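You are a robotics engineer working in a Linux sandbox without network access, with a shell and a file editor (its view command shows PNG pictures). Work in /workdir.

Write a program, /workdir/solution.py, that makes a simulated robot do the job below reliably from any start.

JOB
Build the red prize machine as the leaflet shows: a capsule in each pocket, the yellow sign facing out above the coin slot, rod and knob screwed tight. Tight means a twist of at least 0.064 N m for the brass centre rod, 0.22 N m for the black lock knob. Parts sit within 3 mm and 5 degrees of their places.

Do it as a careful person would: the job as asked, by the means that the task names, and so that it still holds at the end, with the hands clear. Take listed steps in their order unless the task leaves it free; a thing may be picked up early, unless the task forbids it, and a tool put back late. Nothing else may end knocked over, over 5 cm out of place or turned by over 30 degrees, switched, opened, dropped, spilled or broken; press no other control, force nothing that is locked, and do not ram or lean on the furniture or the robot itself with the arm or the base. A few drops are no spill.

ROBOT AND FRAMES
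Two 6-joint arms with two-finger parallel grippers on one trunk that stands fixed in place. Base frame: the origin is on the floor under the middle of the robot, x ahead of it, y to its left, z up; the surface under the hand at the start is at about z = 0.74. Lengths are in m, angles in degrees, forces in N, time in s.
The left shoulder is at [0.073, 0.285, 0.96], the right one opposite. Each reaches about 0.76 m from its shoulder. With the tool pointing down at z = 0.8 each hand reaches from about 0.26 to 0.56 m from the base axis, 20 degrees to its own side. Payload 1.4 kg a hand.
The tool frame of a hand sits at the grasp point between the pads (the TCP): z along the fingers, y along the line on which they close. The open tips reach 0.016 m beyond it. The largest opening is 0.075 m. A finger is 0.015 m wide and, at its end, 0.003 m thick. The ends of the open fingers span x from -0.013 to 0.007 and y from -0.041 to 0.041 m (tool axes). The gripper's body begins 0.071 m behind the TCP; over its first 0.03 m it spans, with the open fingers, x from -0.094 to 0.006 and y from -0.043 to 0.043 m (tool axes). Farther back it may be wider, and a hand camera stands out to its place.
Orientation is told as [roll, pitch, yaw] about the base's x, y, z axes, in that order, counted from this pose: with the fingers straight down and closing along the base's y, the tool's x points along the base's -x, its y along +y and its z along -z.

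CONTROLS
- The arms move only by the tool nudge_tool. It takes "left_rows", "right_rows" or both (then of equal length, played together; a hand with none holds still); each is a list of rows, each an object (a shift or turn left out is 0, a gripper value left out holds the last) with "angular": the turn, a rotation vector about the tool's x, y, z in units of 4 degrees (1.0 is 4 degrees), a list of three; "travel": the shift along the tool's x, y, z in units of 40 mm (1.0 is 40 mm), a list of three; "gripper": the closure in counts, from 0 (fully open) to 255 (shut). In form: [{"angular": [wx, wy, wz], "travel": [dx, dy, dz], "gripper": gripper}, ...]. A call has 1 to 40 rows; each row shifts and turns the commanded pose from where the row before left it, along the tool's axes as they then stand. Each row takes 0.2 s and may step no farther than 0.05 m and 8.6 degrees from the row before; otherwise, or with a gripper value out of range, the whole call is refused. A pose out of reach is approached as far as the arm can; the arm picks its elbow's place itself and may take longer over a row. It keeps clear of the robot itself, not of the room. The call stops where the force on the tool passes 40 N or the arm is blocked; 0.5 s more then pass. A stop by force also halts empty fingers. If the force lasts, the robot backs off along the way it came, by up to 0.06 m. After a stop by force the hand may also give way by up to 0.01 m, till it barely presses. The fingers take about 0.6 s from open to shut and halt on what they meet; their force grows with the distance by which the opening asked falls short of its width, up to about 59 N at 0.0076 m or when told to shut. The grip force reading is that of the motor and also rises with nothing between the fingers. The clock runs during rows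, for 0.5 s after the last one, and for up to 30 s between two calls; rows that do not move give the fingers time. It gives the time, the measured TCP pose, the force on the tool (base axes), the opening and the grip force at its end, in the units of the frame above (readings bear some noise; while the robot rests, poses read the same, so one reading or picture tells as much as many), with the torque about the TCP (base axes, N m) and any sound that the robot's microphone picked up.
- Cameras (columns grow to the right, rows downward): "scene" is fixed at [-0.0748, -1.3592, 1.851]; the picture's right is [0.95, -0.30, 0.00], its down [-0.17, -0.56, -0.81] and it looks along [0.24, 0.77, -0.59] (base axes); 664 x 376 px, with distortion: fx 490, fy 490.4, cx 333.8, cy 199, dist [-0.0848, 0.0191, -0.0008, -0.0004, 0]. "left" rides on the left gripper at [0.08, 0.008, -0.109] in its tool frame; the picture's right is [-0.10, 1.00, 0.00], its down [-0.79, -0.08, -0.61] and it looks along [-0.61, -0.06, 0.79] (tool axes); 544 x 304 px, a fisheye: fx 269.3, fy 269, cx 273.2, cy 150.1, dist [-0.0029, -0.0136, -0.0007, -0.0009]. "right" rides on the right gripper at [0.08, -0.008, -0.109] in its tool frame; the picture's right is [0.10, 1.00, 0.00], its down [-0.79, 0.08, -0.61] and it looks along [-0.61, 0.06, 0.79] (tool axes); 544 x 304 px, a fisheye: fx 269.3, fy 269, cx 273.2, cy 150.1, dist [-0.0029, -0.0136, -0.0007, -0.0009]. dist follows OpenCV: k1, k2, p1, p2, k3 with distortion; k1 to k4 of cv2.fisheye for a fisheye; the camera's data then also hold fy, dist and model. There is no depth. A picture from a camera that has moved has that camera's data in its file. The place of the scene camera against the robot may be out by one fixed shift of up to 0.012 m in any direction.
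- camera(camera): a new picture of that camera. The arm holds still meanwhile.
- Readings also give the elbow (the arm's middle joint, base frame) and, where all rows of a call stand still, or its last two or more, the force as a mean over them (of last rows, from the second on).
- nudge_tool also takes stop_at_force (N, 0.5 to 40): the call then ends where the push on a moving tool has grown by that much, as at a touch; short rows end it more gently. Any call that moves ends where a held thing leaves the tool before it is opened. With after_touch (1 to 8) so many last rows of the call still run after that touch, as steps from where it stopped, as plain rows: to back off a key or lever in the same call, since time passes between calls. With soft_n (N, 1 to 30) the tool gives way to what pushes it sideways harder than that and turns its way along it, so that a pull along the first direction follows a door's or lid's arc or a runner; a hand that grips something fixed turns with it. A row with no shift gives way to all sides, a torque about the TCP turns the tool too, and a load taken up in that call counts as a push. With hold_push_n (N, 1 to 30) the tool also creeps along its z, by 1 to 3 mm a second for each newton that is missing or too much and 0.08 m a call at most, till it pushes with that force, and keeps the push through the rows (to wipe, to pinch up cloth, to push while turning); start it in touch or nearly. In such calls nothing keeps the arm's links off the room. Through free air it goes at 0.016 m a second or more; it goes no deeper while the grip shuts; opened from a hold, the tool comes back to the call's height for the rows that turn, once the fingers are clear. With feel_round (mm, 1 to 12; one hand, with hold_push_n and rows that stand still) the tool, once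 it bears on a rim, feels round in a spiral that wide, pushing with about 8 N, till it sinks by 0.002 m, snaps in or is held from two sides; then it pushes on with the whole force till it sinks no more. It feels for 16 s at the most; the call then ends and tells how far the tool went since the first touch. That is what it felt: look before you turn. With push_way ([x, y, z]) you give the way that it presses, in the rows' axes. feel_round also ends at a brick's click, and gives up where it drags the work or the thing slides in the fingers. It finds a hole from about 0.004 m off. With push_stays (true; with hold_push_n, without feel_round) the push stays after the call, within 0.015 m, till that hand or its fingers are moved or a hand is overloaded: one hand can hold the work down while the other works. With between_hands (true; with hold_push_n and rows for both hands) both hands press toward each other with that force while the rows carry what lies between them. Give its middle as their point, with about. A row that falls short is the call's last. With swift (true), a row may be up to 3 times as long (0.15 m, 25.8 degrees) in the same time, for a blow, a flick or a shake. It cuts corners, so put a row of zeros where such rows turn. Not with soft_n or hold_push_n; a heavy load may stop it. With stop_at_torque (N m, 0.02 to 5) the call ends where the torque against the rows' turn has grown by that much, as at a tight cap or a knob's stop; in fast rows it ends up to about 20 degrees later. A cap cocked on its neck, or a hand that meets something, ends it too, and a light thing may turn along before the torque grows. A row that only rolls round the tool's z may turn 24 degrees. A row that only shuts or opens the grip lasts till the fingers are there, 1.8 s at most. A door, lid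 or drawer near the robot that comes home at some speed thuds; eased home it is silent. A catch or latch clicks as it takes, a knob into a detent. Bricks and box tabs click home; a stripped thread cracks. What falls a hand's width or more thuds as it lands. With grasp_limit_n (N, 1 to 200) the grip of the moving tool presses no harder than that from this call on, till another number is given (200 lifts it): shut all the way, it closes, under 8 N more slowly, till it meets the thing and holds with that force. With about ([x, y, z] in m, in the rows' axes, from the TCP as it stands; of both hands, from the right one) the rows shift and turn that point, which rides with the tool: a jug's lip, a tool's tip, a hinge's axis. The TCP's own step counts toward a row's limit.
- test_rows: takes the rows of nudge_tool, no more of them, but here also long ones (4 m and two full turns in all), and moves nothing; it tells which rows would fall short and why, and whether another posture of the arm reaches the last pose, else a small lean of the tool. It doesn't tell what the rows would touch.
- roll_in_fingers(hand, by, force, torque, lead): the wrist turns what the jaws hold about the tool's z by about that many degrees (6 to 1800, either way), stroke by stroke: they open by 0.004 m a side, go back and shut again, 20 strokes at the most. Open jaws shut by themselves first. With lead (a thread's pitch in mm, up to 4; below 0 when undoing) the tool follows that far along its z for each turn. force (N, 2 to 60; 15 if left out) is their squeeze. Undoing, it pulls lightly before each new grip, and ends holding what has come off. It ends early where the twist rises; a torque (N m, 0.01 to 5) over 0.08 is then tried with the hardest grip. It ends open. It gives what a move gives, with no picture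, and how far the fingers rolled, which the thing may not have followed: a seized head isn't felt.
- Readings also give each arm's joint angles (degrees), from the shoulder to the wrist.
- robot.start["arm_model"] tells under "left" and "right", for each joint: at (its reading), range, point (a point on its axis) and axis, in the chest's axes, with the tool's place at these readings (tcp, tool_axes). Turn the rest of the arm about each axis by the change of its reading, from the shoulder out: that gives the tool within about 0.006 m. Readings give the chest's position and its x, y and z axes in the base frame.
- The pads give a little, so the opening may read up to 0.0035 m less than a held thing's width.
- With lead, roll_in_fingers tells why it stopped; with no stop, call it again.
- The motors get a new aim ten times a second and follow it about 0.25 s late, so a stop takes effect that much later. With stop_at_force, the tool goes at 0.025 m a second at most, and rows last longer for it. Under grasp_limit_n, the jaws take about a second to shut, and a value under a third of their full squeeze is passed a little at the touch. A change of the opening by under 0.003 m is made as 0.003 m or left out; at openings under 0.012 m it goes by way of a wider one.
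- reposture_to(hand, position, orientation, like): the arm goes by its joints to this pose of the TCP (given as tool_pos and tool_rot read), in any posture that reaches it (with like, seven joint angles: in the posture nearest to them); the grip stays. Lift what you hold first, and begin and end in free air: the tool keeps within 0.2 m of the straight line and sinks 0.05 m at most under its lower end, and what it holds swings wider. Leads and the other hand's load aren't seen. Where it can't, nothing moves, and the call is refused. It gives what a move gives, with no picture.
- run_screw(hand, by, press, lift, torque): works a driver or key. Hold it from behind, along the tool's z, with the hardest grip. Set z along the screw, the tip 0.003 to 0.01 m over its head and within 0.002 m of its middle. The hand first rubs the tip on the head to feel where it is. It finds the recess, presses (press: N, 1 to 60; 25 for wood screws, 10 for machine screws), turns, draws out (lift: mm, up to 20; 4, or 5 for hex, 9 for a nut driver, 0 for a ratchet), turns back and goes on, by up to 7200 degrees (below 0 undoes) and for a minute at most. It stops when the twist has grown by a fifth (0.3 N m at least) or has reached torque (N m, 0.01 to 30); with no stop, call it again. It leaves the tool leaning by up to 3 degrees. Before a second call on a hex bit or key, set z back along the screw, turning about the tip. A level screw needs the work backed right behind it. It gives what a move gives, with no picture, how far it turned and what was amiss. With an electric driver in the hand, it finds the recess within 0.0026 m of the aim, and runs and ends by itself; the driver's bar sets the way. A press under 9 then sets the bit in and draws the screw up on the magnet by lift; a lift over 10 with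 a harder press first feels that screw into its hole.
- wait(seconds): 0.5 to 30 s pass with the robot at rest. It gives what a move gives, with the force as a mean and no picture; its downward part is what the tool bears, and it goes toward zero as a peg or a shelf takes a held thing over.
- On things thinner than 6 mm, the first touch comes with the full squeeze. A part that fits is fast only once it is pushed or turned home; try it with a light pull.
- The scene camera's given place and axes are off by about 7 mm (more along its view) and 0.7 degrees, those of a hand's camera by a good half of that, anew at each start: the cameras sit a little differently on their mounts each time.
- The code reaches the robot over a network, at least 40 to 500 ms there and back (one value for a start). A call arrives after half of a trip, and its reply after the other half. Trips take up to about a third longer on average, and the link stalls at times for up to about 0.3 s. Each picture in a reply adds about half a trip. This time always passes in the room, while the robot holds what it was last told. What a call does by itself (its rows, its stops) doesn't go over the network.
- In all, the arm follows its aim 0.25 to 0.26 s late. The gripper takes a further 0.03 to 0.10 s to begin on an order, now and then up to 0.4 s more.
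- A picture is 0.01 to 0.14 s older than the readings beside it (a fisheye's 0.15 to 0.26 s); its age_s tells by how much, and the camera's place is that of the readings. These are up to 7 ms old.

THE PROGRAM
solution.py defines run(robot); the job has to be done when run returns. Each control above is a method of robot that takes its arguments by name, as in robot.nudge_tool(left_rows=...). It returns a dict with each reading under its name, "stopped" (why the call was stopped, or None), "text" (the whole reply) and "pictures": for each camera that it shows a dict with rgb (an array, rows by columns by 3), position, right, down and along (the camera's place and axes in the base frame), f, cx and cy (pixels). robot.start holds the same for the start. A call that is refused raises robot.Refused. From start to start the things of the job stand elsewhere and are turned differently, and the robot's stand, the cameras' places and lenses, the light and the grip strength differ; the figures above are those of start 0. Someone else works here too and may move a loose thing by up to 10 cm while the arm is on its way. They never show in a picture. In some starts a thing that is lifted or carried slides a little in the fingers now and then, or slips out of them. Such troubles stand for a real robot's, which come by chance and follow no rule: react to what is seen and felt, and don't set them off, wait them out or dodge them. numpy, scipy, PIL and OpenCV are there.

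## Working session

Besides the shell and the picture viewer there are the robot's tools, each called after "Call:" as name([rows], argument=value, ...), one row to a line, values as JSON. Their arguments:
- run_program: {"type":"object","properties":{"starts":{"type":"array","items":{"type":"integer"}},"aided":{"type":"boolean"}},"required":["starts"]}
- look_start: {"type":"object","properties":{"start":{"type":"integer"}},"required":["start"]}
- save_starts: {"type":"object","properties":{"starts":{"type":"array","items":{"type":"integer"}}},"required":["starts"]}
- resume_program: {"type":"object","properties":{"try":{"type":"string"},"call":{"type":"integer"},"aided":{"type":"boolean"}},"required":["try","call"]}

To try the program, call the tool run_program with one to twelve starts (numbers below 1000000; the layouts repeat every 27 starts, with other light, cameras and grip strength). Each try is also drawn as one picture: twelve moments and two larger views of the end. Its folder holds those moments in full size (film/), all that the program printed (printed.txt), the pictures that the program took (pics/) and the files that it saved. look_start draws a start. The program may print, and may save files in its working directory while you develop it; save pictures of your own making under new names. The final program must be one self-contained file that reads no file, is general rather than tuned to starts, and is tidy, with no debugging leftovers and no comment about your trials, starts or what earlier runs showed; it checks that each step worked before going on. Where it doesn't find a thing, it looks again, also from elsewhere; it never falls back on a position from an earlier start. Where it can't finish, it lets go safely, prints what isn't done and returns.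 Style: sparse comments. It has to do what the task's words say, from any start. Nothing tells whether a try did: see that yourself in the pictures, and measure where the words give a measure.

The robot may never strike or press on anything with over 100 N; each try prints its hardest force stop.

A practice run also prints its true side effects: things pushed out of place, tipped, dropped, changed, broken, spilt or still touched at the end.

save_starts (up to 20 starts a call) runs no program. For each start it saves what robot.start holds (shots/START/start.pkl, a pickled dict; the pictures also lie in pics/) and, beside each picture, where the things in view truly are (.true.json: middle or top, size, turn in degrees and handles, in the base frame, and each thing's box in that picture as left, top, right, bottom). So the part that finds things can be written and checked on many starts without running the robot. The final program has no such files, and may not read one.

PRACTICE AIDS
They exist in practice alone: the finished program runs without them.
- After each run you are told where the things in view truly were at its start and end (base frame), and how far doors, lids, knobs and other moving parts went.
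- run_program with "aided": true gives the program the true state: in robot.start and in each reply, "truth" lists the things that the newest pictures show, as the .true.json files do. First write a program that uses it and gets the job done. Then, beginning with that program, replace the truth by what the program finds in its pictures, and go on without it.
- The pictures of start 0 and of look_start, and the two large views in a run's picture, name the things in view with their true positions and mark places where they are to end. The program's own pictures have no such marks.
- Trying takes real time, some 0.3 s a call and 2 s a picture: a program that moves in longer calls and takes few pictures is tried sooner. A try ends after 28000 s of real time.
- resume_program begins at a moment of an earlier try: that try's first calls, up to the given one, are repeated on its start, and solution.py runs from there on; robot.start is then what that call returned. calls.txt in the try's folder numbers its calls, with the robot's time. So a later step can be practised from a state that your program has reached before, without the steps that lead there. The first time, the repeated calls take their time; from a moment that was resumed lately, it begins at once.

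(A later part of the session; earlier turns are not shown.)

Call:
run_program(starts=[147,127,152,135,109,111,112,114,117,122,123,126], aided=true)

```text
start 147: the program ran to its end; ended at 2867 s after 1134 calls; force stops 0; side effects: none; picture: runs/035_start147/film.png
truly, at the start (base frame, m): prize machine base middle [0.703, -0.1, 0.791], turned 89.0 degrees; pocket wheel middle [0.49, -0.103, 0.758], turned -31.0 degrees; yellow capsule middle [0.508, 0.185, 0.76], turned -78.0 degrees; yellow capsule middle [0.518, 0.139, 0.76], turned -78.0 degrees; yellow capsule middle [0.528, 0.093, 0.76], turned -78.0 degrees; yellow capsule middle [0.538, 0.047, 0.76], turned -78.0 degrees; corner post middle [0.486, -0.227, 0.807], turned -99.0 degrees; corner post middle [0.481, -0.263, 0.807], turned -99.0 degrees; corner post middle [0.475, -0.298, 0.807], turned -99.0 degrees; corner post middle [0.47, -0.334, 0.807], turned -99.0 degrees; sign pane middle [0.664, -0.292, 0.795], turned -85.0 degrees; plain pane middle [0.7, -0.289, 0.795], turned -85.0 degrees; plain pane middle [0.736, -0.286, 0.795], turned -85.0 degrees; plain pane middle [0.772, -0.284, 0.795], turned -85.0 degrees; prize machine lid middle [0.7, 0.235, 0.754], turned -31.0 degrees; brass centre rod middle [0.464, -0.369, 0.811], turned -99.0 degrees
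truly, at the end (base frame, m): prize machine base middle [0.512, -0.116, 0.791], turned 79.0 degrees; pocket wheel middle [0.501, -0.114, 0.85], turned -11.0 degrees; yellow capsule middle [0.496, -0.142, 0.848], turned -69.0 degrees; yellow capsule middle [0.472, -0.108, 0.848], turned -135.0 degrees; yellow capsule middle [0.507, -0.085, 0.848], turned -42.0 degrees; yellow capsule middle [0.531, -0.119, 0.848], turned -134.0 degrees; corner post middle [0.434, -0.159, 0.87], turned -101.0 degrees; corner post middle [0.456, -0.047, 0.87], turned -101.0 degrees; corner post middle [0.545, -0.181, 0.87], turned -11.0 degrees; corner post middle [0.568, -0.069, 0.87], turned 169.0 degrees; sign pane middle [0.557, -0.124, 0.882], turned 78.0 degrees; plain pane middle [0.512, -0.058, 0.882], turned -11.0 degrees; plain pane middle [0.445, -0.102, 0.882], turned 79.0 degrees; plain pane middle [0.489, -0.169, 0.882], turned -11.0 degrees; prize machine lid middle [0.501, -0.114, 0.94], turned -102.0 degrees; brass centre rod middle [0.501, -0.114, 0.901], turned 83.0 degrees
[ck clear_away call 1134 t=2867 cpu=73]

start 127: the program ran to its end; ended at 2433 s after 931 calls; force stops 0; side effects: none; picture: runs/035_start127/film.png
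truly, at the start (base frame, m): prize machine base middle [0.465, -0.042, 0.791], turned 97.0 degrees; pocket wheel middle [0.536, 0.115, 0.758], turned -160.0 degrees; yellow capsule middle [0.392, 0.305, 0.76], turned -125.0 degrees; yellow capsule middle [0.364, 0.267, 0.76], turned -125.0 degrees; yellow capsule middle [0.337, 0.229, 0.76], turned -125.0 degrees; yellow capsule middle [0.31, 0.191, 0.76], turned -125.0 degrees; corner post middle [0.304, -0.194, 0.807], turned -74.0 degrees; corner post middle [0.314, -0.229, 0.807], turned -74.0 degrees; corner post middle [0.325, -0.263, 0.807], turned -74.0 degrees; corner post middle [0.335, -0.298, 0.807], turned -74.0 degrees; sign pane middle [0.454, -0.238, 0.795], turned -109.0 degrees; plain pane middle [0.489, -0.25, 0.795], turned -109.0 degrees; plain pane middle [0.523, -0.261, 0.795], turned -109.0 degrees; plain pane middle [0.557, -0.273, 0.795], turned -109.0 degrees; prize machine lid middle [0.555, 0.338, 0.754], turned -14.0 degrees; brass centre rod middle [0.345, -0.333, 0.811], turned -74.0 degrees
truly, at the end (base frame, m): prize machine base middle [0.352, -0.04, 0.791], turned 177.0 degrees; pocket wheel middle [0.351, -0.051, 0.85], turned 177.0 degrees; yellow capsule middle [0.352, -0.022, 0.848], turned -152.0 degrees; yellow capsule middle [0.321, -0.049, 0.848], turned -122.0 degrees; yellow capsule middle [0.35, -0.082, 0.848], turned 118.0 degrees; yellow capsule middle [0.381, -0.053, 0.848], turned 149.0 degrees; corner post middle [0.291, -0.104, 0.87], turned -93.0 degrees; corner post middle [0.297, 0.009, 0.87], turned 87.0 degrees; corner post middle [0.405, -0.111, 0.87], turned -3.0 degrees; corner post middle [0.411, 0.002, 0.87], turned -3.0 degrees; sign pane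 middle [0.354, 0.006, 0.882], turned 176.0 degrees; plain pane middle [0.407, -0.054, 0.882], turned -93.0 degrees; plain pane middle [0.294, -0.047, 0.882], turned -93.0 degrees; plain pane middle [0.347, -0.107, 0.882], turned 177.0 degrees; prize machine lid middle [0.351, -0.052, 0.94], turned -93.0 degrees; brass centre rod middle [0.351, -0.051, 0.901], turned 93.0 degrees
[ck clear_away call 931 t=2433 cpu=94]

start 152: the program ran to its end; ended at 2481 s after 1027 calls; force stops 0; side effects: none; picture: runs/035_start152/film.png
truly, at the start (base frame, m): prize machine base middle [0.441, -0.103, 0.791], turned 166.0 degrees; pocket wheel middle [0.539, 0.079, 0.758], turned -32.0 degrees; yellow capsule middle [0.397, 0.206, 0.76], turned -81.0 degrees; yellow capsule middle [0.404, 0.16, 0.76], turned -81.0 degrees; yellow capsule middle [0.411, 0.114, 0.76], turned -81.0 degrees; yellow capsule middle [0.418, 0.067, 0.76], turned -81.0 degrees; corner post middle [0.408, -0.304, 0.807], turned -78.0 degrees; corner post middle [0.416, -0.339, 0.807], turned -78.0 degrees; corner post middle [0.423, -0.374, 0.807], turned -78.0 degrees; corner post middle [0.431, -0.41, 0.807], turned -78.0 degrees; sign pane middle [0.602, -0.276, 0.795], turned -93.0 degrees; plain pane middle [0.638, -0.278, 0.795], turned -93.0 degrees; plain pane middle [0.674, -0.28, 0.795], turned -93.0 degrees; plain pane middle [0.71, -0.282, 0.795], turned -93.0 degrees; prize machine lid middle [0.597, 0.285, 0.754], turned -107.0 degrees; brass centre rod middle [0.438, -0.445, 0.811], turned -78.0 degrees
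truly, at the end (base frame, m): prize machine base middle [0.452, -0.119, 0.791], turned 66.0 degrees; pocket wheel middle [0.442, -0.114, 0.85], turned -114.0 degrees; yellow capsule middle [0.429, -0.141, 0.848], turned 126.0 degrees; yellow capsule middle [0.414, -0.102, 0.848], turned -23.0 degrees; yellow capsule middle [0.468, -0.125, 0.848], turned -149.0 degrees; yellow capsule middle [0.454, -0.087, 0.848], turned -84.0 degrees; corner post middle [0.366, -0.143, 0.87], turned -24.0 degrees; corner post middle [0.471, -0.19, 0.87], turned -24.0 degrees; corner post middle [0.413, -0.039, 0.87], turned 66.0 degrees; corner post middle [0.517, -0.085, 0.87], turned 66.0 degrees; sign pane middle [0.494, -0.137, 0.882], turned 66.0 degrees; plain pane middle [0.464, -0.062, 0.882], turned 156.0 degrees; plain pane middle [0.418, -0.166, 0.882], turned 156.0 degrees; plain pane middle [0.389, -0.091, 0.882], turned -114.0 degrees; prize machine lid middle [0.442, -0.115, 0.94], turned 156.0 degrees; brass centre rod middle [0.442, -0.114, 0.901], turned 71.0 degrees
[ck clear_away call 1027 t=2481 cpu=96]

start 135: the program ran to its end; ended at 2486 s after 874 calls; force stops 0; side effects: none; picture: runs/035_start135/film.png
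truly, at the start (base frame, m): prize machine base middle [0.36, -0.057, 0.791], turned -20.0 degrees; pocket wheel middle [0.53, 0.053, 0.758], turned -73.0 degrees; yellow capsule middle [0.265, 0.257, 0.76], turned -61.0 degrees; yellow capsule middle [0.288, 0.216, 0.76], turned -61.0 degrees; yellow capsule middle [0.311, 0.175, 0.76], turned -61.0 degrees; yellow capsule middle [0.334, 0.134, 0.76], turned -61.0 degrees; corner post middle [0.311, -0.196, 0.807], turned -90.0 degrees; corner post middle [0.311, -0.232, 0.807], turned -90.0 degrees; corner post middle [0.311, -0.268, 0.807], turned -90.0 degrees; corner post middle [0.311, -0.304, 0.807], turned -90.0 degrees; sign pane middle [0.523, -0.191, 0.795], turned -118.0 degrees; plain pane middle [0.554, -0.208, 0.795], turned -118.0 degrees; plain pane middle [0.586, -0.225, 0.795], turned -118.0 degrees; plain pane middle [0.618, -0.242, 0.795], turned -118.0 degrees; prize machine lid middle [0.504, 0.358, 0.754], turned -21.0 degrees; brass centre rod middle [0.311, -0.34, 0.811], turned -90.0 degrees
truly, at the end (base frame, m): prize machine base middle [0.306, -0.028, 0.791], turned -89.0 degrees; pocket wheel middle [0.317, -0.028, 0.85], turned -179.0 degrees; yellow capsule middle [0.287, -0.029, 0.848], turned -62.0 degrees; yellow capsule middle [0.316, 0.001, 0.848], turned -58.0 degrees; yellow capsule middle [0.318, -0.058, 0.848], turned -58.0 degrees; yellow capsule middle [0.346, -0.027, 0.848], turned -58.0 degrees; corner post middle [0.261, -0.086, 0.87], turned -89.0 degrees; corner post middle [0.259, 0.028, 0.87], turned 91.0 degrees; corner post middle [0.375, -0.084, 0.87], turned 1.0 degrees; corner post middle [0.373, 0.03, 0.87], turned 1.0 degrees; sign pane middle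 [0.26, -0.028, 0.882], turned -89.0 degrees; plain pane middle [0.374, -0.028, 0.882], turned -89.0 degrees; plain pane middle [0.316, 0.029, 0.882], turned -179.0 degrees; plain pane middle [0.318, -0.085, 0.882], turned -179.0 degrees; prize machine lid middle [0.317, -0.028, 0.94], turned -89.0 degrees; brass centre rod middle [0.317, -0.028, 0.901], turned 68.0 degrees
[ck clear_away call 874 t=2486 cpu=97]

start 109: the program ran to its end; ended at 2218 s after 903 calls; force stops 0; side effects: none; picture: runs/035_start109/film.png
truly, at the start (base frame, m): prize machine base middle [0.391, -0.11, 0.791], turned 49.0 degrees; pocket wheel middle [0.505, 0.151, 0.758], turned 2.0 degrees; yellow capsule middle [0.323, 0.197, 0.76], turned -85.0 degrees; yellow capsule middle [0.327, 0.15, 0.76], turned -85.0 degrees; yellow capsule middle [0.331, 0.103, 0.76], turned -85.0 degrees; yellow capsule middle [0.336, 0.056, 0.76], turned -85.0 degrees; corner post middle [0.384, -0.274, 0.807], turned -94.0 degrees; corner post middle [0.382, -0.31, 0.807], turned -94.0 degrees; corner post middle [0.379, -0.346, 0.807], turned -94.0 degrees; corner post middle [0.377, -0.382, 0.807], turned -94.0 degrees; sign pane middle [0.56, -0.207, 0.795], turned -117.0 degrees; plain pane middle [0.592, -0.224, 0.795], turned -117.0 degrees; plain pane middle [0.624, -0.24, 0.795], turned -117.0 degrees; plain pane middle [0.657, -0.256, 0.795], turned -117.0 degrees; prize machine lid middle [0.576, 0.305, 0.754], turned -172.0 degrees; brass centre rod middle [0.374, -0.417, 0.811], turned -94.0 degrees
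truly, at the end (base frame, m): prize machine base middle [0.387, -0.089, 0.791], turned 170.0 degrees; pocket wheel middle [0.384, -0.099, 0.85], turned -100.0 degrees; yellow capsule middle [0.356, -0.095, 0.848], turned -159.0 degrees; yellow capsule middle [0.379, -0.128, 0.848], turned -73.0 degrees; yellow capsule middle [0.414, -0.104, 0.848], turned -131.0 degrees; yellow capsule middle [0.389, -0.07, 0.848], turned -101.0 degrees; corner post middle [0.318, -0.145, 0.87], turned -100.0 degrees; corner post middle [0.339, -0.033, 0.87], turned 80.0 degrees; corner post middle [0.43, -0.166, 0.87], turned -10.0 degrees; corner post middle [0.451, -0.054, 0.87], turned -11.0 degrees; sign pane middle [0.395, -0.043, 0.882], turned 170.0 degrees; plain pane middle [0.441, -0.11, 0.882], turned -100.0 degrees; plain pane middle [0.329, -0.089, 0.882], turned -100.0 degrees; plain pane middle [0.374, -0.155, 0.882], turned 170.0 degrees; prize machine lid middle [0.385, -0.1, 0.94], turned 80.0 degrees; brass centre rod middle [0.385, -0.1, 0.901], turned 54.0 degrees
[ck clear_away call 903 t=2218 cpu=85]

start 111: the program ran to its end; ended at 2652 s after 917 calls; force stops 0; side effects: none; picture: runs/035_start111/film.png
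truly, at the start (base frame, m): prize machine base middle [0.403, -0.092, 0.791], turned -97.0 degrees; pocket wheel middle [0.621, 0.01, 0.758], turned -91.0 degrees; yellow capsule middle [0.456, 0.256, 0.76], turned -106.0 degrees; yellow capsule middle [0.443, 0.211, 0.76], turned -106.0 degrees; yellow capsule middle [0.43, 0.166, 0.76], turned -106.0 degrees; yellow capsule middle [0.417, 0.121, 0.76], turned -106.0 degrees; corner post middle [0.418, -0.243, 0.807], turned -92.0 degrees; corner post middle [0.417, -0.279, 0.807], turned -92.0 degrees; corner post middle [0.416, -0.315, 0.807], turned -92.0 degrees; corner post middle [0.415, -0.351, 0.807], turned -92.0 degrees; sign pane middle [0.6, -0.289, 0.795], turned -119.0 degrees; plain pane middle [0.631, -0.306, 0.795], turned -119.0 degrees; plain pane middle [0.663, -0.324, 0.795], turned -119.0 degrees; plain pane middle [0.694, -0.341, 0.795], turned -119.0 degrees; prize machine lid middle [0.611, 0.263, 0.754], turned 15.0 degrees; brass centre rod middle [0.414, -0.387, 0.811], turned -92.0 degrees
truly, at the end (base frame, m): prize machine base middle [0.403, -0.092, 0.791], turned -97.0 degrees; pocket wheel middle [0.414, -0.093, 0.85], turned -96.0 degrees; yellow capsule middle [0.411, -0.121, 0.848], turned 114.0 degrees; yellow capsule middle [0.442, -0.096, 0.848], turned 175.0 degrees; yellow capsule middle [0.416, -0.064, 0.848], turned -98.0 degrees; yellow capsule middle [0.384, -0.089, 0.848], turned -155.0 degrees; corner post middle [0.351, -0.143, 0.87], turned -96.0 degrees; corner post middle [0.364, -0.03, 0.87], turned 83.0 degrees; corner post middle [0.465, -0.156, 0.87], turned -6.0 degrees; corner post middle [0.477, -0.043, 0.87], turned -7.0 degrees; sign pane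 middle [0.357, -0.086, 0.882], turned -97.0 degrees; plain pane middle [0.407, -0.15, 0.882], turned 174.0 degrees; plain pane middle [0.421, -0.037, 0.882], turned 173.0 degrees; plain pane middle [0.471, -0.1, 0.882], turned -96.0 degrees; prize machine lid middle [0.414, -0.094, 0.94], turned -7.0 degrees; brass centre rod middle [0.414, -0.093, 0.901], turned 57.0 degrees
[ck clear_away call 917 t=2652 cpu=65]

start 112: the program ran to its end; ended at 2221 s after 824 calls; force stops 0; side effects: none; picture: runs/035_start112/film.png
truly, at the start (base frame, m): prize machine base middle [0.341, 0.001, 0.791], turned 174.0 degrees; pocket wheel middle [0.578, 0.12, 0.758], turned -56.0 degrees; yellow capsule middle [0.414, 0.301, 0.76], turned -109.0 degrees; yellow capsule middle [0.399, 0.257, 0.76], turned -109.0 degrees; yellow capsule middle [0.383, 0.212, 0.76], turned -109.0 degrees; yellow capsule middle [0.367, 0.168, 0.76], turned -109.0 degrees; corner post middle [0.323, -0.167, 0.807], turned -65.0 degrees; corner post middle [0.338, -0.199, 0.807], turned -65.0 degrees; corner post middle [0.353, -0.232, 0.807], turned -65.0 degrees; corner post middle [0.368, -0.265, 0.807], turned -65.0 degrees; sign pane middle [0.492, -0.233, 0.795], turned -94.0 degrees; plain pane middle [0.528, -0.236, 0.795], turned -94.0 degrees; plain pane middle [0.564, -0.239, 0.795], turned -94.0 degrees; plain pane middle [0.6, -0.242, 0.795], turned -94.0 degrees; prize machine lid middle [0.542, 0.45, 0.754], turned -27.0 degrees; brass centre rod middle [0.383, -0.297, 0.811], turned -65.0 degrees
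truly, at the end (base frame, m): prize machine base middle [0.341, 0.001, 0.791], turned 174.0 degrees; pocket wheel middle [0.34, -0.01, 0.85], turned 174.0 degrees; yellow capsule middle [0.344, 0.018, 0.848], turned -125.0 degrees; yellow capsule middle [0.312, -0.008, 0.848], turned -126.0 degrees; yellow capsule middle [0.338, -0.04, 0.848], turned -131.0 degrees; yellow capsule middle [0.369, -0.012, 0.848], turned -126.0 degrees; corner post middle [0.277, -0.06, 0.87], turned -6.0 degrees; corner post middle [0.391, -0.073, 0.87], turned -6.0 degrees; corner post middle [0.29, 0.053, 0.87], turned 84.0 degrees; corner post middle [0.403, 0.041, 0.87], turned 84.0 degrees; sign pane middle [0.346, 0.047, 0.882], turned 174.0 degrees; plain pane middle [0.397, -0.016, 0.882], turned -96.0 degrees; plain pane middle [0.333, -0.066, 0.882], turned 174.0 degrees; plain pane middle [0.284, -0.003, 0.882], turned -96.0 degrees; prize machine lid middle [0.34, -0.011, 0.94], turned -96.0 degrees; brass centre rod middle [0.34, -0.01, 0.901], turned 82.0 degrees
[ck clear_away call 824 t=2221 cpu=90]

start 114: the program ran to its end; ended at 2139 s after 895 calls; force stops 0; side effects: none; picture: runs/035_start114/film.png
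truly, at the start (base frame, m): prize machine base middle [0.427, -0.046, 0.791], turned -175.0 degrees; pocket wheel middle [0.598, -0.034, 0.758], turned -171.0 degrees; yellow capsule middle [0.372, 0.234, 0.76], turned -110.0 degrees; yellow capsule middle [0.356, 0.189, 0.76], turned -110.0 degrees; yellow capsule middle [0.339, 0.145, 0.76], turned -110.0 degrees; yellow capsule middle [0.323, 0.101, 0.76], turned -110.0 degrees; corner post middle [0.324, -0.203, 0.807], turned -56.0 degrees; corner post middle [0.344, -0.233, 0.807], turned -56.0 degrees; corner post middle [0.364, -0.263, 0.807], turned -56.0 degrees; corner post middle [0.385, -0.293, 0.807], turned -56.0 degrees; sign pane middle [0.61, -0.222, 0.795], turned -116.0 degrees; plain pane middle [0.642, -0.238, 0.795], turned -116.0 degrees; plain pane middle [0.674, -0.254, 0.795], turned -116.0 degrees; plain pane middle [0.706, -0.27, 0.795], turned -116.0 degrees; prize machine lid middle [0.548, 0.36, 0.754], turned 140.0 degrees; brass centre rod middle [0.405, -0.323, 0.811], turned -56.0 degrees
truly, at the end (base frame, m): prize machine base middle [0.385, -0.047, 0.791], turned 174.0 degrees; pocket wheel middle [0.383, -0.058, 0.85], turned -96.0 degrees; yellow capsule middle [0.353, -0.055, 0.848], turned -127.0 degrees; yellow capsule middle [0.38, -0.088, 0.848], turned -64.0 degrees; yellow capsule middle [0.413, -0.06, 0.848], turned 175.0 degrees; yellow capsule middle [0.387, -0.027, 0.848], turned -154.0 degrees; corner post middle [0.321, -0.109, 0.87], turned -6.0 degrees; corner post middle [0.332, 0.005, 0.87], turned 84.0 degrees; corner post middle [0.435, -0.12, 0.87], turned -6.0 degrees; corner post middle [0.446, -0.006, 0.87], turned -6.0 degrees; sign pane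 middle [0.389, 0.0, 0.882], turned 174.0 degrees; plain pane middle [0.378, -0.115, 0.882], turned 175.0 degrees; plain pane middle [0.327, -0.052, 0.882], turned -95.0 degrees; plain pane middle [0.44, -0.063, 0.882], turned -95.0 degrees; prize machine lid middle [0.384, -0.058, 0.94], turned 84.0 degrees; brass centre rod middle [0.384, -0.058, 0.901], turned 86.0 degrees
[ck clear_away call 895 t=2139 cpu=88]

start 117: the program ran to its end; ended at 2653 s after 954 calls; force stops 0; side effects: none; picture: runs/035_start117/film.png
truly, at the start (base frame, m): prize machine base middle [0.426, -0.018, 0.791], turned 56.0 degrees; pocket wheel middle [0.564, 0.162, 0.758], turned -78.0 degrees; yellow capsule middle [0.377, 0.309, 0.76], turned -106.0 degrees; yellow capsule middle [0.364, 0.264, 0.76], turned -106.0 degrees; yellow capsule middle [0.351, 0.219, 0.76], turned -106.0 degrees; yellow capsule middle [0.338, 0.173, 0.76], turned -106.0 degrees; corner post middle [0.299, -0.176, 0.807], turned -87.0 degrees; corner post middle [0.301, -0.212, 0.807], turned -87.0 degrees; corner post middle [0.303, -0.248, 0.807], turned -87.0 degrees; corner post middle [0.304, -0.284, 0.807], turned -87.0 degrees; sign pane middle [0.412, -0.265, 0.795], turned -117.0 degrees; plain pane middle [0.444, -0.281, 0.795], turned -117.0 degrees; plain pane middle [0.476, -0.297, 0.795], turned -117.0 degrees; plain pane middle [0.508, -0.314, 0.795], turned -117.0 degrees; prize machine lid middle [0.541, 0.319, 0.754], turned 169.0 degrees; brass centre rod middle [0.306, -0.32, 0.811], turned -87.0 degrees
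truly, at the end (base frame, m): prize machine base middle [0.362, -0.023, 0.791], turned 176.0 degrees; pocket wheel middle [0.36, -0.035, 0.85], turned -94.0 degrees; yellow capsule middle [0.362, -0.005, 0.848], turned -124.0 degrees; yellow capsule middle [0.331, -0.032, 0.848], turned -122.0 degrees; yellow capsule middle [0.359, -0.063, 0.848], turned -98.0 degrees; yellow capsule middle [0.391, -0.036, 0.848], turned 176.0 degrees; corner post middle [0.3, -0.087, 0.87], turned -94.0 degrees; corner post middle [0.413, -0.095, 0.87], turned -4.0 degrees; corner post middle [0.308, 0.027, 0.87], turned 86.0 degrees; corner post middle [0.422, 0.018, 0.87], turned -4.0 degrees; sign pane middle [0.365, 0.023, 0.882], turned 176.0 degrees; plain pane middle [0.418, -0.039, 0.882], turned -94.0 degrees; plain pane middle [0.304, -0.03, 0.882], turned -94.0 degrees; plain pane middle [0.356, -0.091, 0.882], turned 176.0 degrees; prize machine lid middle [0.361, -0.035, 0.94], turned 85.0 degrees; brass centre rod middle [0.361, -0.034, 0.901], turned 90.0 degrees
[ck clear_away call 954 t=2653 cpu=92]

start 122: the program ran to its end; ended at 2482 s after 996 calls; force stops 0; side effects: none; picture: runs/035_start122/film.png
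truly, at the start (base frame, m): prize machine base middle [0.408, -0.048, 0.791], turned -91.0 degrees; pocket wheel middle [0.445, 0.115, 0.758], turned -100.0 degrees; yellow capsule middle [0.317, 0.261, 0.76], turned -96.0 degrees; yellow capsule middle [0.312, 0.215, 0.76], turned -96.0 degrees; yellow capsule middle [0.307, 0.168, 0.76], turned -96.0 degrees; yellow capsule middle [0.302, 0.121, 0.76], turned -96.0 degrees; corner post middle [0.281, -0.223, 0.807], turned -73.0 degrees; corner post middle [0.291, -0.257, 0.807], turned -73.0 degrees; corner post middle [0.301, -0.292, 0.807], turned -73.0 degrees; corner post middle [0.311, -0.326, 0.807], turned -73.0 degrees; sign pane middle [0.452, -0.32, 0.795], turned -76.0 degrees; plain pane middle [0.487, -0.311, 0.795], turned -76.0 degrees; plain pane middle [0.522, -0.303, 0.795], turned -76.0 degrees; plain pane middle [0.557, -0.294, 0.795], turned -76.0 degrees; prize machine lid middle [0.488, 0.294, 0.754], turned -69.0 degrees; brass centre rod middle [0.322, -0.361, 0.811], turned -73.0 degrees
truly, at the end (base frame, m): prize machine base middle [0.382, -0.084, 0.791], turned -10.0 degrees; pocket wheel middle [0.384, -0.073, 0.85], turned 171.0 degrees; yellow capsule middle [0.378, -0.103, 0.848], turned 112.0 degrees; yellow capsule middle [0.356, -0.07, 0.848], turned -155.0 degrees; yellow capsule middle [0.414, -0.079, 0.848], turned 174.0 degrees; yellow capsule middle [0.389, -0.044, 0.848], turned -130.0 degrees; corner post middle [0.318, -0.119, 0.87], turned -100.0 degrees; corner post middle [0.43, -0.14, 0.87], turned -10.0 degrees; corner post middle [0.339, -0.007, 0.87], turned 80.0 degrees; corner post middle [0.451, -0.028, 0.87], turned 79.0 degrees; sign pane middle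 [0.374, -0.129, 0.882], turned -10.0 degrees; plain pane middle [0.394, -0.017, 0.882], turned -10.0 degrees; plain pane middle [0.44, -0.083, 0.882], turned 80.0 degrees; plain pane middle [0.328, -0.063, 0.882], turned 80.0 degrees; prize machine lid middle [0.385, -0.074, 0.94], turned 169.0 degrees; brass centre rod middle [0.384, -0.074, 0.901], turned 55.0 degrees
[ck clear_away call 996 t=2482 cpu=89]

start 123: the program ran to its end; ended at 2610 s after 1094 calls; force stops 0; side effects: none; picture: runs/035_start123/film.png
truly, at the start (base frame, m): prize machine base middle [0.482, 0.081, 0.791], turned 172.0 degrees; pocket wheel middle [0.584, 0.27, 0.758], turned -168.0 degrees; yellow capsule middle [0.435, 0.399, 0.76], turned -95.0 degrees; yellow capsule middle [0.431, 0.352, 0.76], turned -95.0 degrees; yellow capsule middle [0.427, 0.305, 0.76], turned -95.0 degrees; yellow capsule middle [0.423, 0.258, 0.76], turned -95.0 degrees; corner post middle [0.442, -0.082, 0.807], turned -124.0 degrees; corner post middle [0.422, -0.111, 0.807], turned -124.0 degrees; corner post middle [0.401, -0.141, 0.807], turned -124.0 degrees; corner post middle [0.381, -0.171, 0.807], turned -124.0 degrees; sign pane middle [0.574, -0.165, 0.795], turned -78.0 degrees; plain pane middle [0.609, -0.158, 0.795], turned -78.0 degrees; plain pane middle [0.644, -0.15, 0.795], turned -78.0 degrees; plain pane middle [0.68, -0.142, 0.795], turned -78.0 degrees; prize machine lid middle [0.58, 0.445, 0.754], turned 177.0 degrees; brass centre rod middle [0.361, -0.2, 0.811], turned -124.0 degrees
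truly, at the end (base frame, m): prize machine base middle [0.394, 0.049, 0.791], turned -176.0 degrees; pocket wheel middle [0.394, 0.039, 0.85], turned 95.0 degrees; yellow capsule middle [0.39, 0.067, 0.848], turned -118.0 degrees; yellow capsule middle [0.364, 0.036, 0.848], turned -116.0 degrees; yellow capsule middle [0.397, 0.01, 0.848], turned -118.0 degrees; yellow capsule middle [0.424, 0.041, 0.848], turned -85.0 degrees; corner post middle [0.341, -0.022, 0.87], turned -86.0 degrees; corner post middle [0.334, 0.091, 0.87], turned -86.0 degrees; corner post middle [0.455, -0.015, 0.87], turned -176.0 degrees; corner post middle [0.448, 0.099, 0.87], turned -176.0 degrees; sign pane middle [0.39, 0.096, 0.882], turned -176.0 degrees; plain pane middle [0.451, 0.042, 0.882], turned -87.0 degrees; plain pane middle [0.338, 0.034, 0.882], turned -86.0 degrees; plain pane middle [0.398, -0.018, 0.882], turned -176.0 degrees; prize machine lid middle [0.395, 0.039, 0.94], turned 94.0 degrees; brass centre rod middle [0.394, 0.038, 0.901], turned -82.0 degrees
[ck clear_away call 1094 t=2610 cpu=104]

start 126: the program ran to its end; ended at 2241 s after 927 calls; force stops 0; side effects: none; picture: runs/035_start126/film.png
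truly, at the start (base frame, m): prize machine base middle [0.452, -0.007, 0.791], turned 75.0 degrees; pocket wheel middle [0.654, -0.029, 0.758], turned 76.0 degrees; yellow capsule middle [0.441, 0.265, 0.76], turned -116.0 degrees; yellow capsule middle [0.42, 0.222, 0.76], turned -116.0 degrees; yellow capsule middle [0.4, 0.18, 0.76], turned -116.0 degrees; yellow capsule middle [0.38, 0.138, 0.76], turned -116.0 degrees; corner post middle [0.438, -0.18, 0.807], turned -89.0 degrees; corner post middle [0.439, -0.216, 0.807], turned -89.0 degrees; corner post middle [0.44, -0.252, 0.807], turned -89.0 degrees; corner post middle [0.441, -0.288, 0.807], turned -89.0 degrees; sign pane middle [0.582, -0.18, 0.795], turned -118.0 degrees; plain pane middle [0.614, -0.197, 0.795], turned -118.0 degrees; plain pane middle [0.645, -0.214, 0.795], turned -118.0 degrees; plain pane middle [0.677, -0.231, 0.795], turned -118.0 degrees; prize machine lid middle [0.619, 0.421, 0.754], turned -74.0 degrees; brass centre rod middle [0.441, -0.324, 0.811], turned -89.0 degrees
truly, at the end (base frame, m): prize machine base middle [0.414, -0.047, 0.791], turned 175.0 degrees; pocket wheel middle [0.413, -0.057, 0.85], turned 85.0 degrees; yellow capsule middle [0.442, -0.059, 0.848], turned 143.0 degrees; yellow capsule middle [0.409, -0.088, 0.848], turned 116.0 degrees; yellow capsule middle [0.414, -0.028, 0.848], turned -126.0 degrees; yellow capsule middle [0.383, -0.055, 0.848], turned -156.0 degrees; corner post middle [0.351, -0.109, 0.87], turned -95.0 degrees; corner post middle [0.361, 0.005, 0.87], turned -95.0 degrees; corner post middle [0.465, -0.119, 0.87], turned -5.0 degrees; corner post middle [0.475, -0.006, 0.87], turned -95.0 degrees; sign pane middle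 [0.418, 0.0, 0.882], turned 175.0 degrees; plain pane middle [0.47, -0.062, 0.882], turned -95.0 degrees; plain pane middle [0.408, -0.114, 0.882], turned 175.0 degrees; plain pane middle [0.356, -0.052, 0.882], turned -95.0 degrees; prize machine lid middle [0.413, -0.058, 0.94], turned -95.0 degrees; brass centre rod middle [0.413, -0.058, 0.901], turned 60.0 degrees
[ck clear_away call 927 t=2241 cpu=80]
```

```bash
cd /workdir && ls && ls src dev && wc -l src/* && cat dev/build.py && ls runs | tail -15
```

```text
dev
pics
runs
shots
solution.py
src
start0
tools_show.py
dev:
brief.py
build.py
cal.pkl
cal0.pkl
cal14.pkl
cal7.pkl
core.py
core028.py
core031.py
core032.py
core034.py
core035.py
devlib.py
dims.py
drift.py
e1.py
e2.py
e3.py
e4.py
ed.py
exlib.py
f1.py
f2.py
f3.py
f4.py
fails.py
g1.py
g2.py
g3.py
g4.py
g5.py
hv.py
insp.py
k.txt
kin0.py
kn.py
lay.py
lm.py
m1.py
m2.py
m3.py
m4.py
m5.py
m6.py
me1.py
me2.py
me3.py
me4.py
meas.py
mkset.py
mont.py
ol.py
replay.py
rk.py
seg.py
set028.pkl
slips.py
src_027
src_028
src_030
src_031
src_032
src_034
src_035
stat.py
sumlog.py
sv.py
t1.py
t2.py
t3.py
tugs.py
vis0.py
w1.py
x1.py
x10.py
x11.py
x12.py
x13.py
x14.py
x15.py
x16.py
x17.py
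x18.py
x19.py
x2.py
x3.py
x4.py
x5.py
x6.py
x7.py
x8.py
x9.py
y1.py

src:
a_head.py
b_kin.py
c_vis.py
c_wfind.py
d_parts.py
d_robot.py
e_room.py
f_rig.py
g_find.py
h_work.py
i_move.py
j_job.py
   106 src/a_head.py
   139 src/b_kin.py
   406 src/c_vis.py
   113 src/c_wfind.py
    80 src/d_parts.py
    50 src/d_robot.py
   157 src/e_room.py
   277 src/f_rig.py
   139 src/g_find.py
   458 src/h_work.py
   268 src/i_move.py
   149 src/j_job.py
  2342 total
import glob,sys
def source(extra=()):
    return ''.join(open(f).read() for f in sorted(glob.glob('/workdir/src/[a-z]_*.py')))+''.join('\n\n'+open(f).read() for f in extra)
if __name__=='__main__':
    open('/workdir/solution.py','w').write(source(sys.argv[1:]))
    open('/workdir/dev/core.py','w').write(source())
034_start124
034_start125
034_start129
035_start109
035_start111
035_start112
035_start114
035_start117
035_start122
035_start123
035_start126
035_start127
035_start135
035_start147
035_start152
```

```bash
cd /workdir && for d in runs/035_*; do echo "== $d"; grep -i "trouble" $d/log.txt | cut -c1-200; grep -i "inspect knob" $d/log.txt | cut -c1-200; cat $d/printed.txt | tail -3; done
```

```text
== runs/035_start109
#898 inspect knob 0.72/69 0.00/0 0.1 -0.1 0.4 -0.1 -0.1 -0.0
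[ck clear_away call 903 t=2218 cpu=85]
== runs/035_start111
#912 inspect knob 0.89/87 0.64/62 0.0 -0.0 0.6 0.0 -0.2 -0.0
[ck clear_away call 917 t=2652 cpu=65]
== runs/035_start112
#648 trouble the lid slipped out of the fingers
#819 inspect knob 0.88/85 0.74/72 0.2 -0.1 0.6 -0.0 -0.0 0.0
[ck clear_away call 824 t=2221 cpu=90]
== runs/035_start114
#890 inspect knob 0.86/83 0.74/72 0.6 0.4 0.2 0.3 0.3 0.0
[ck clear_away call 895 t=2139 cpu=88]
== runs/035_start117
#949 inspect knob 0.93/93 0.75/45 0.3 -0.1 0.4 0.1 -0.0 -0.0
[ck clear_away call 954 t=2653 cpu=92]
== runs/035_start122
#991 inspect knob 0.87/92 0.85/5 0.6 -0.0 0.3 0.1 0.3 0.0
[ck clear_away call 996 t=2482 cpu=89]
== runs/035_start123
#1089 inspect knob 0.80/78 0.77/75 -0.1 -0.2 0.9 0.1 -0.1 0.0
[ck clear_away call 1094 t=2610 cpu=104]
== runs/035_start126
#922 inspect knob 0.89/86 0.76/74 -0.1 -0.1 0.5 0.2 -0.0 -0.0
[ck clear_away call 927 t=2241 cpu=80]
== runs/035_start127
#926 inspect knob 0.91/88 0.74/27 -0.3 0.6 0.6 0.2 0.1 -0.0
[ck clear_away call 931 t=2433 cpu=94]
== runs/035_start135
#869 inspect knob 0.81/81 0.00/0 0.4 -0.0 0.4 0.2 0.2 0.0
[ck clear_away call 874 t=2486 cpu=97]
== runs/035_start147
#1129 inspect knob 0.79/77 0.56/54 0.8 -0.4 -0.0 0.1 0.1 -0.0
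[ck clear_away call 1134 t=2867 cpu=73]
== runs/035_start152
#54 trouble no way for the right arm
#58 trouble no way for the right arm
#586 trouble the fingers missed the sign pane
#1022 inspect knob 0.88/84 0.64/55 0.2 0.8 0.9 -0.2 -0.1 0.0
[ck clear_away call 1027 t=2481 cpu=96]
```

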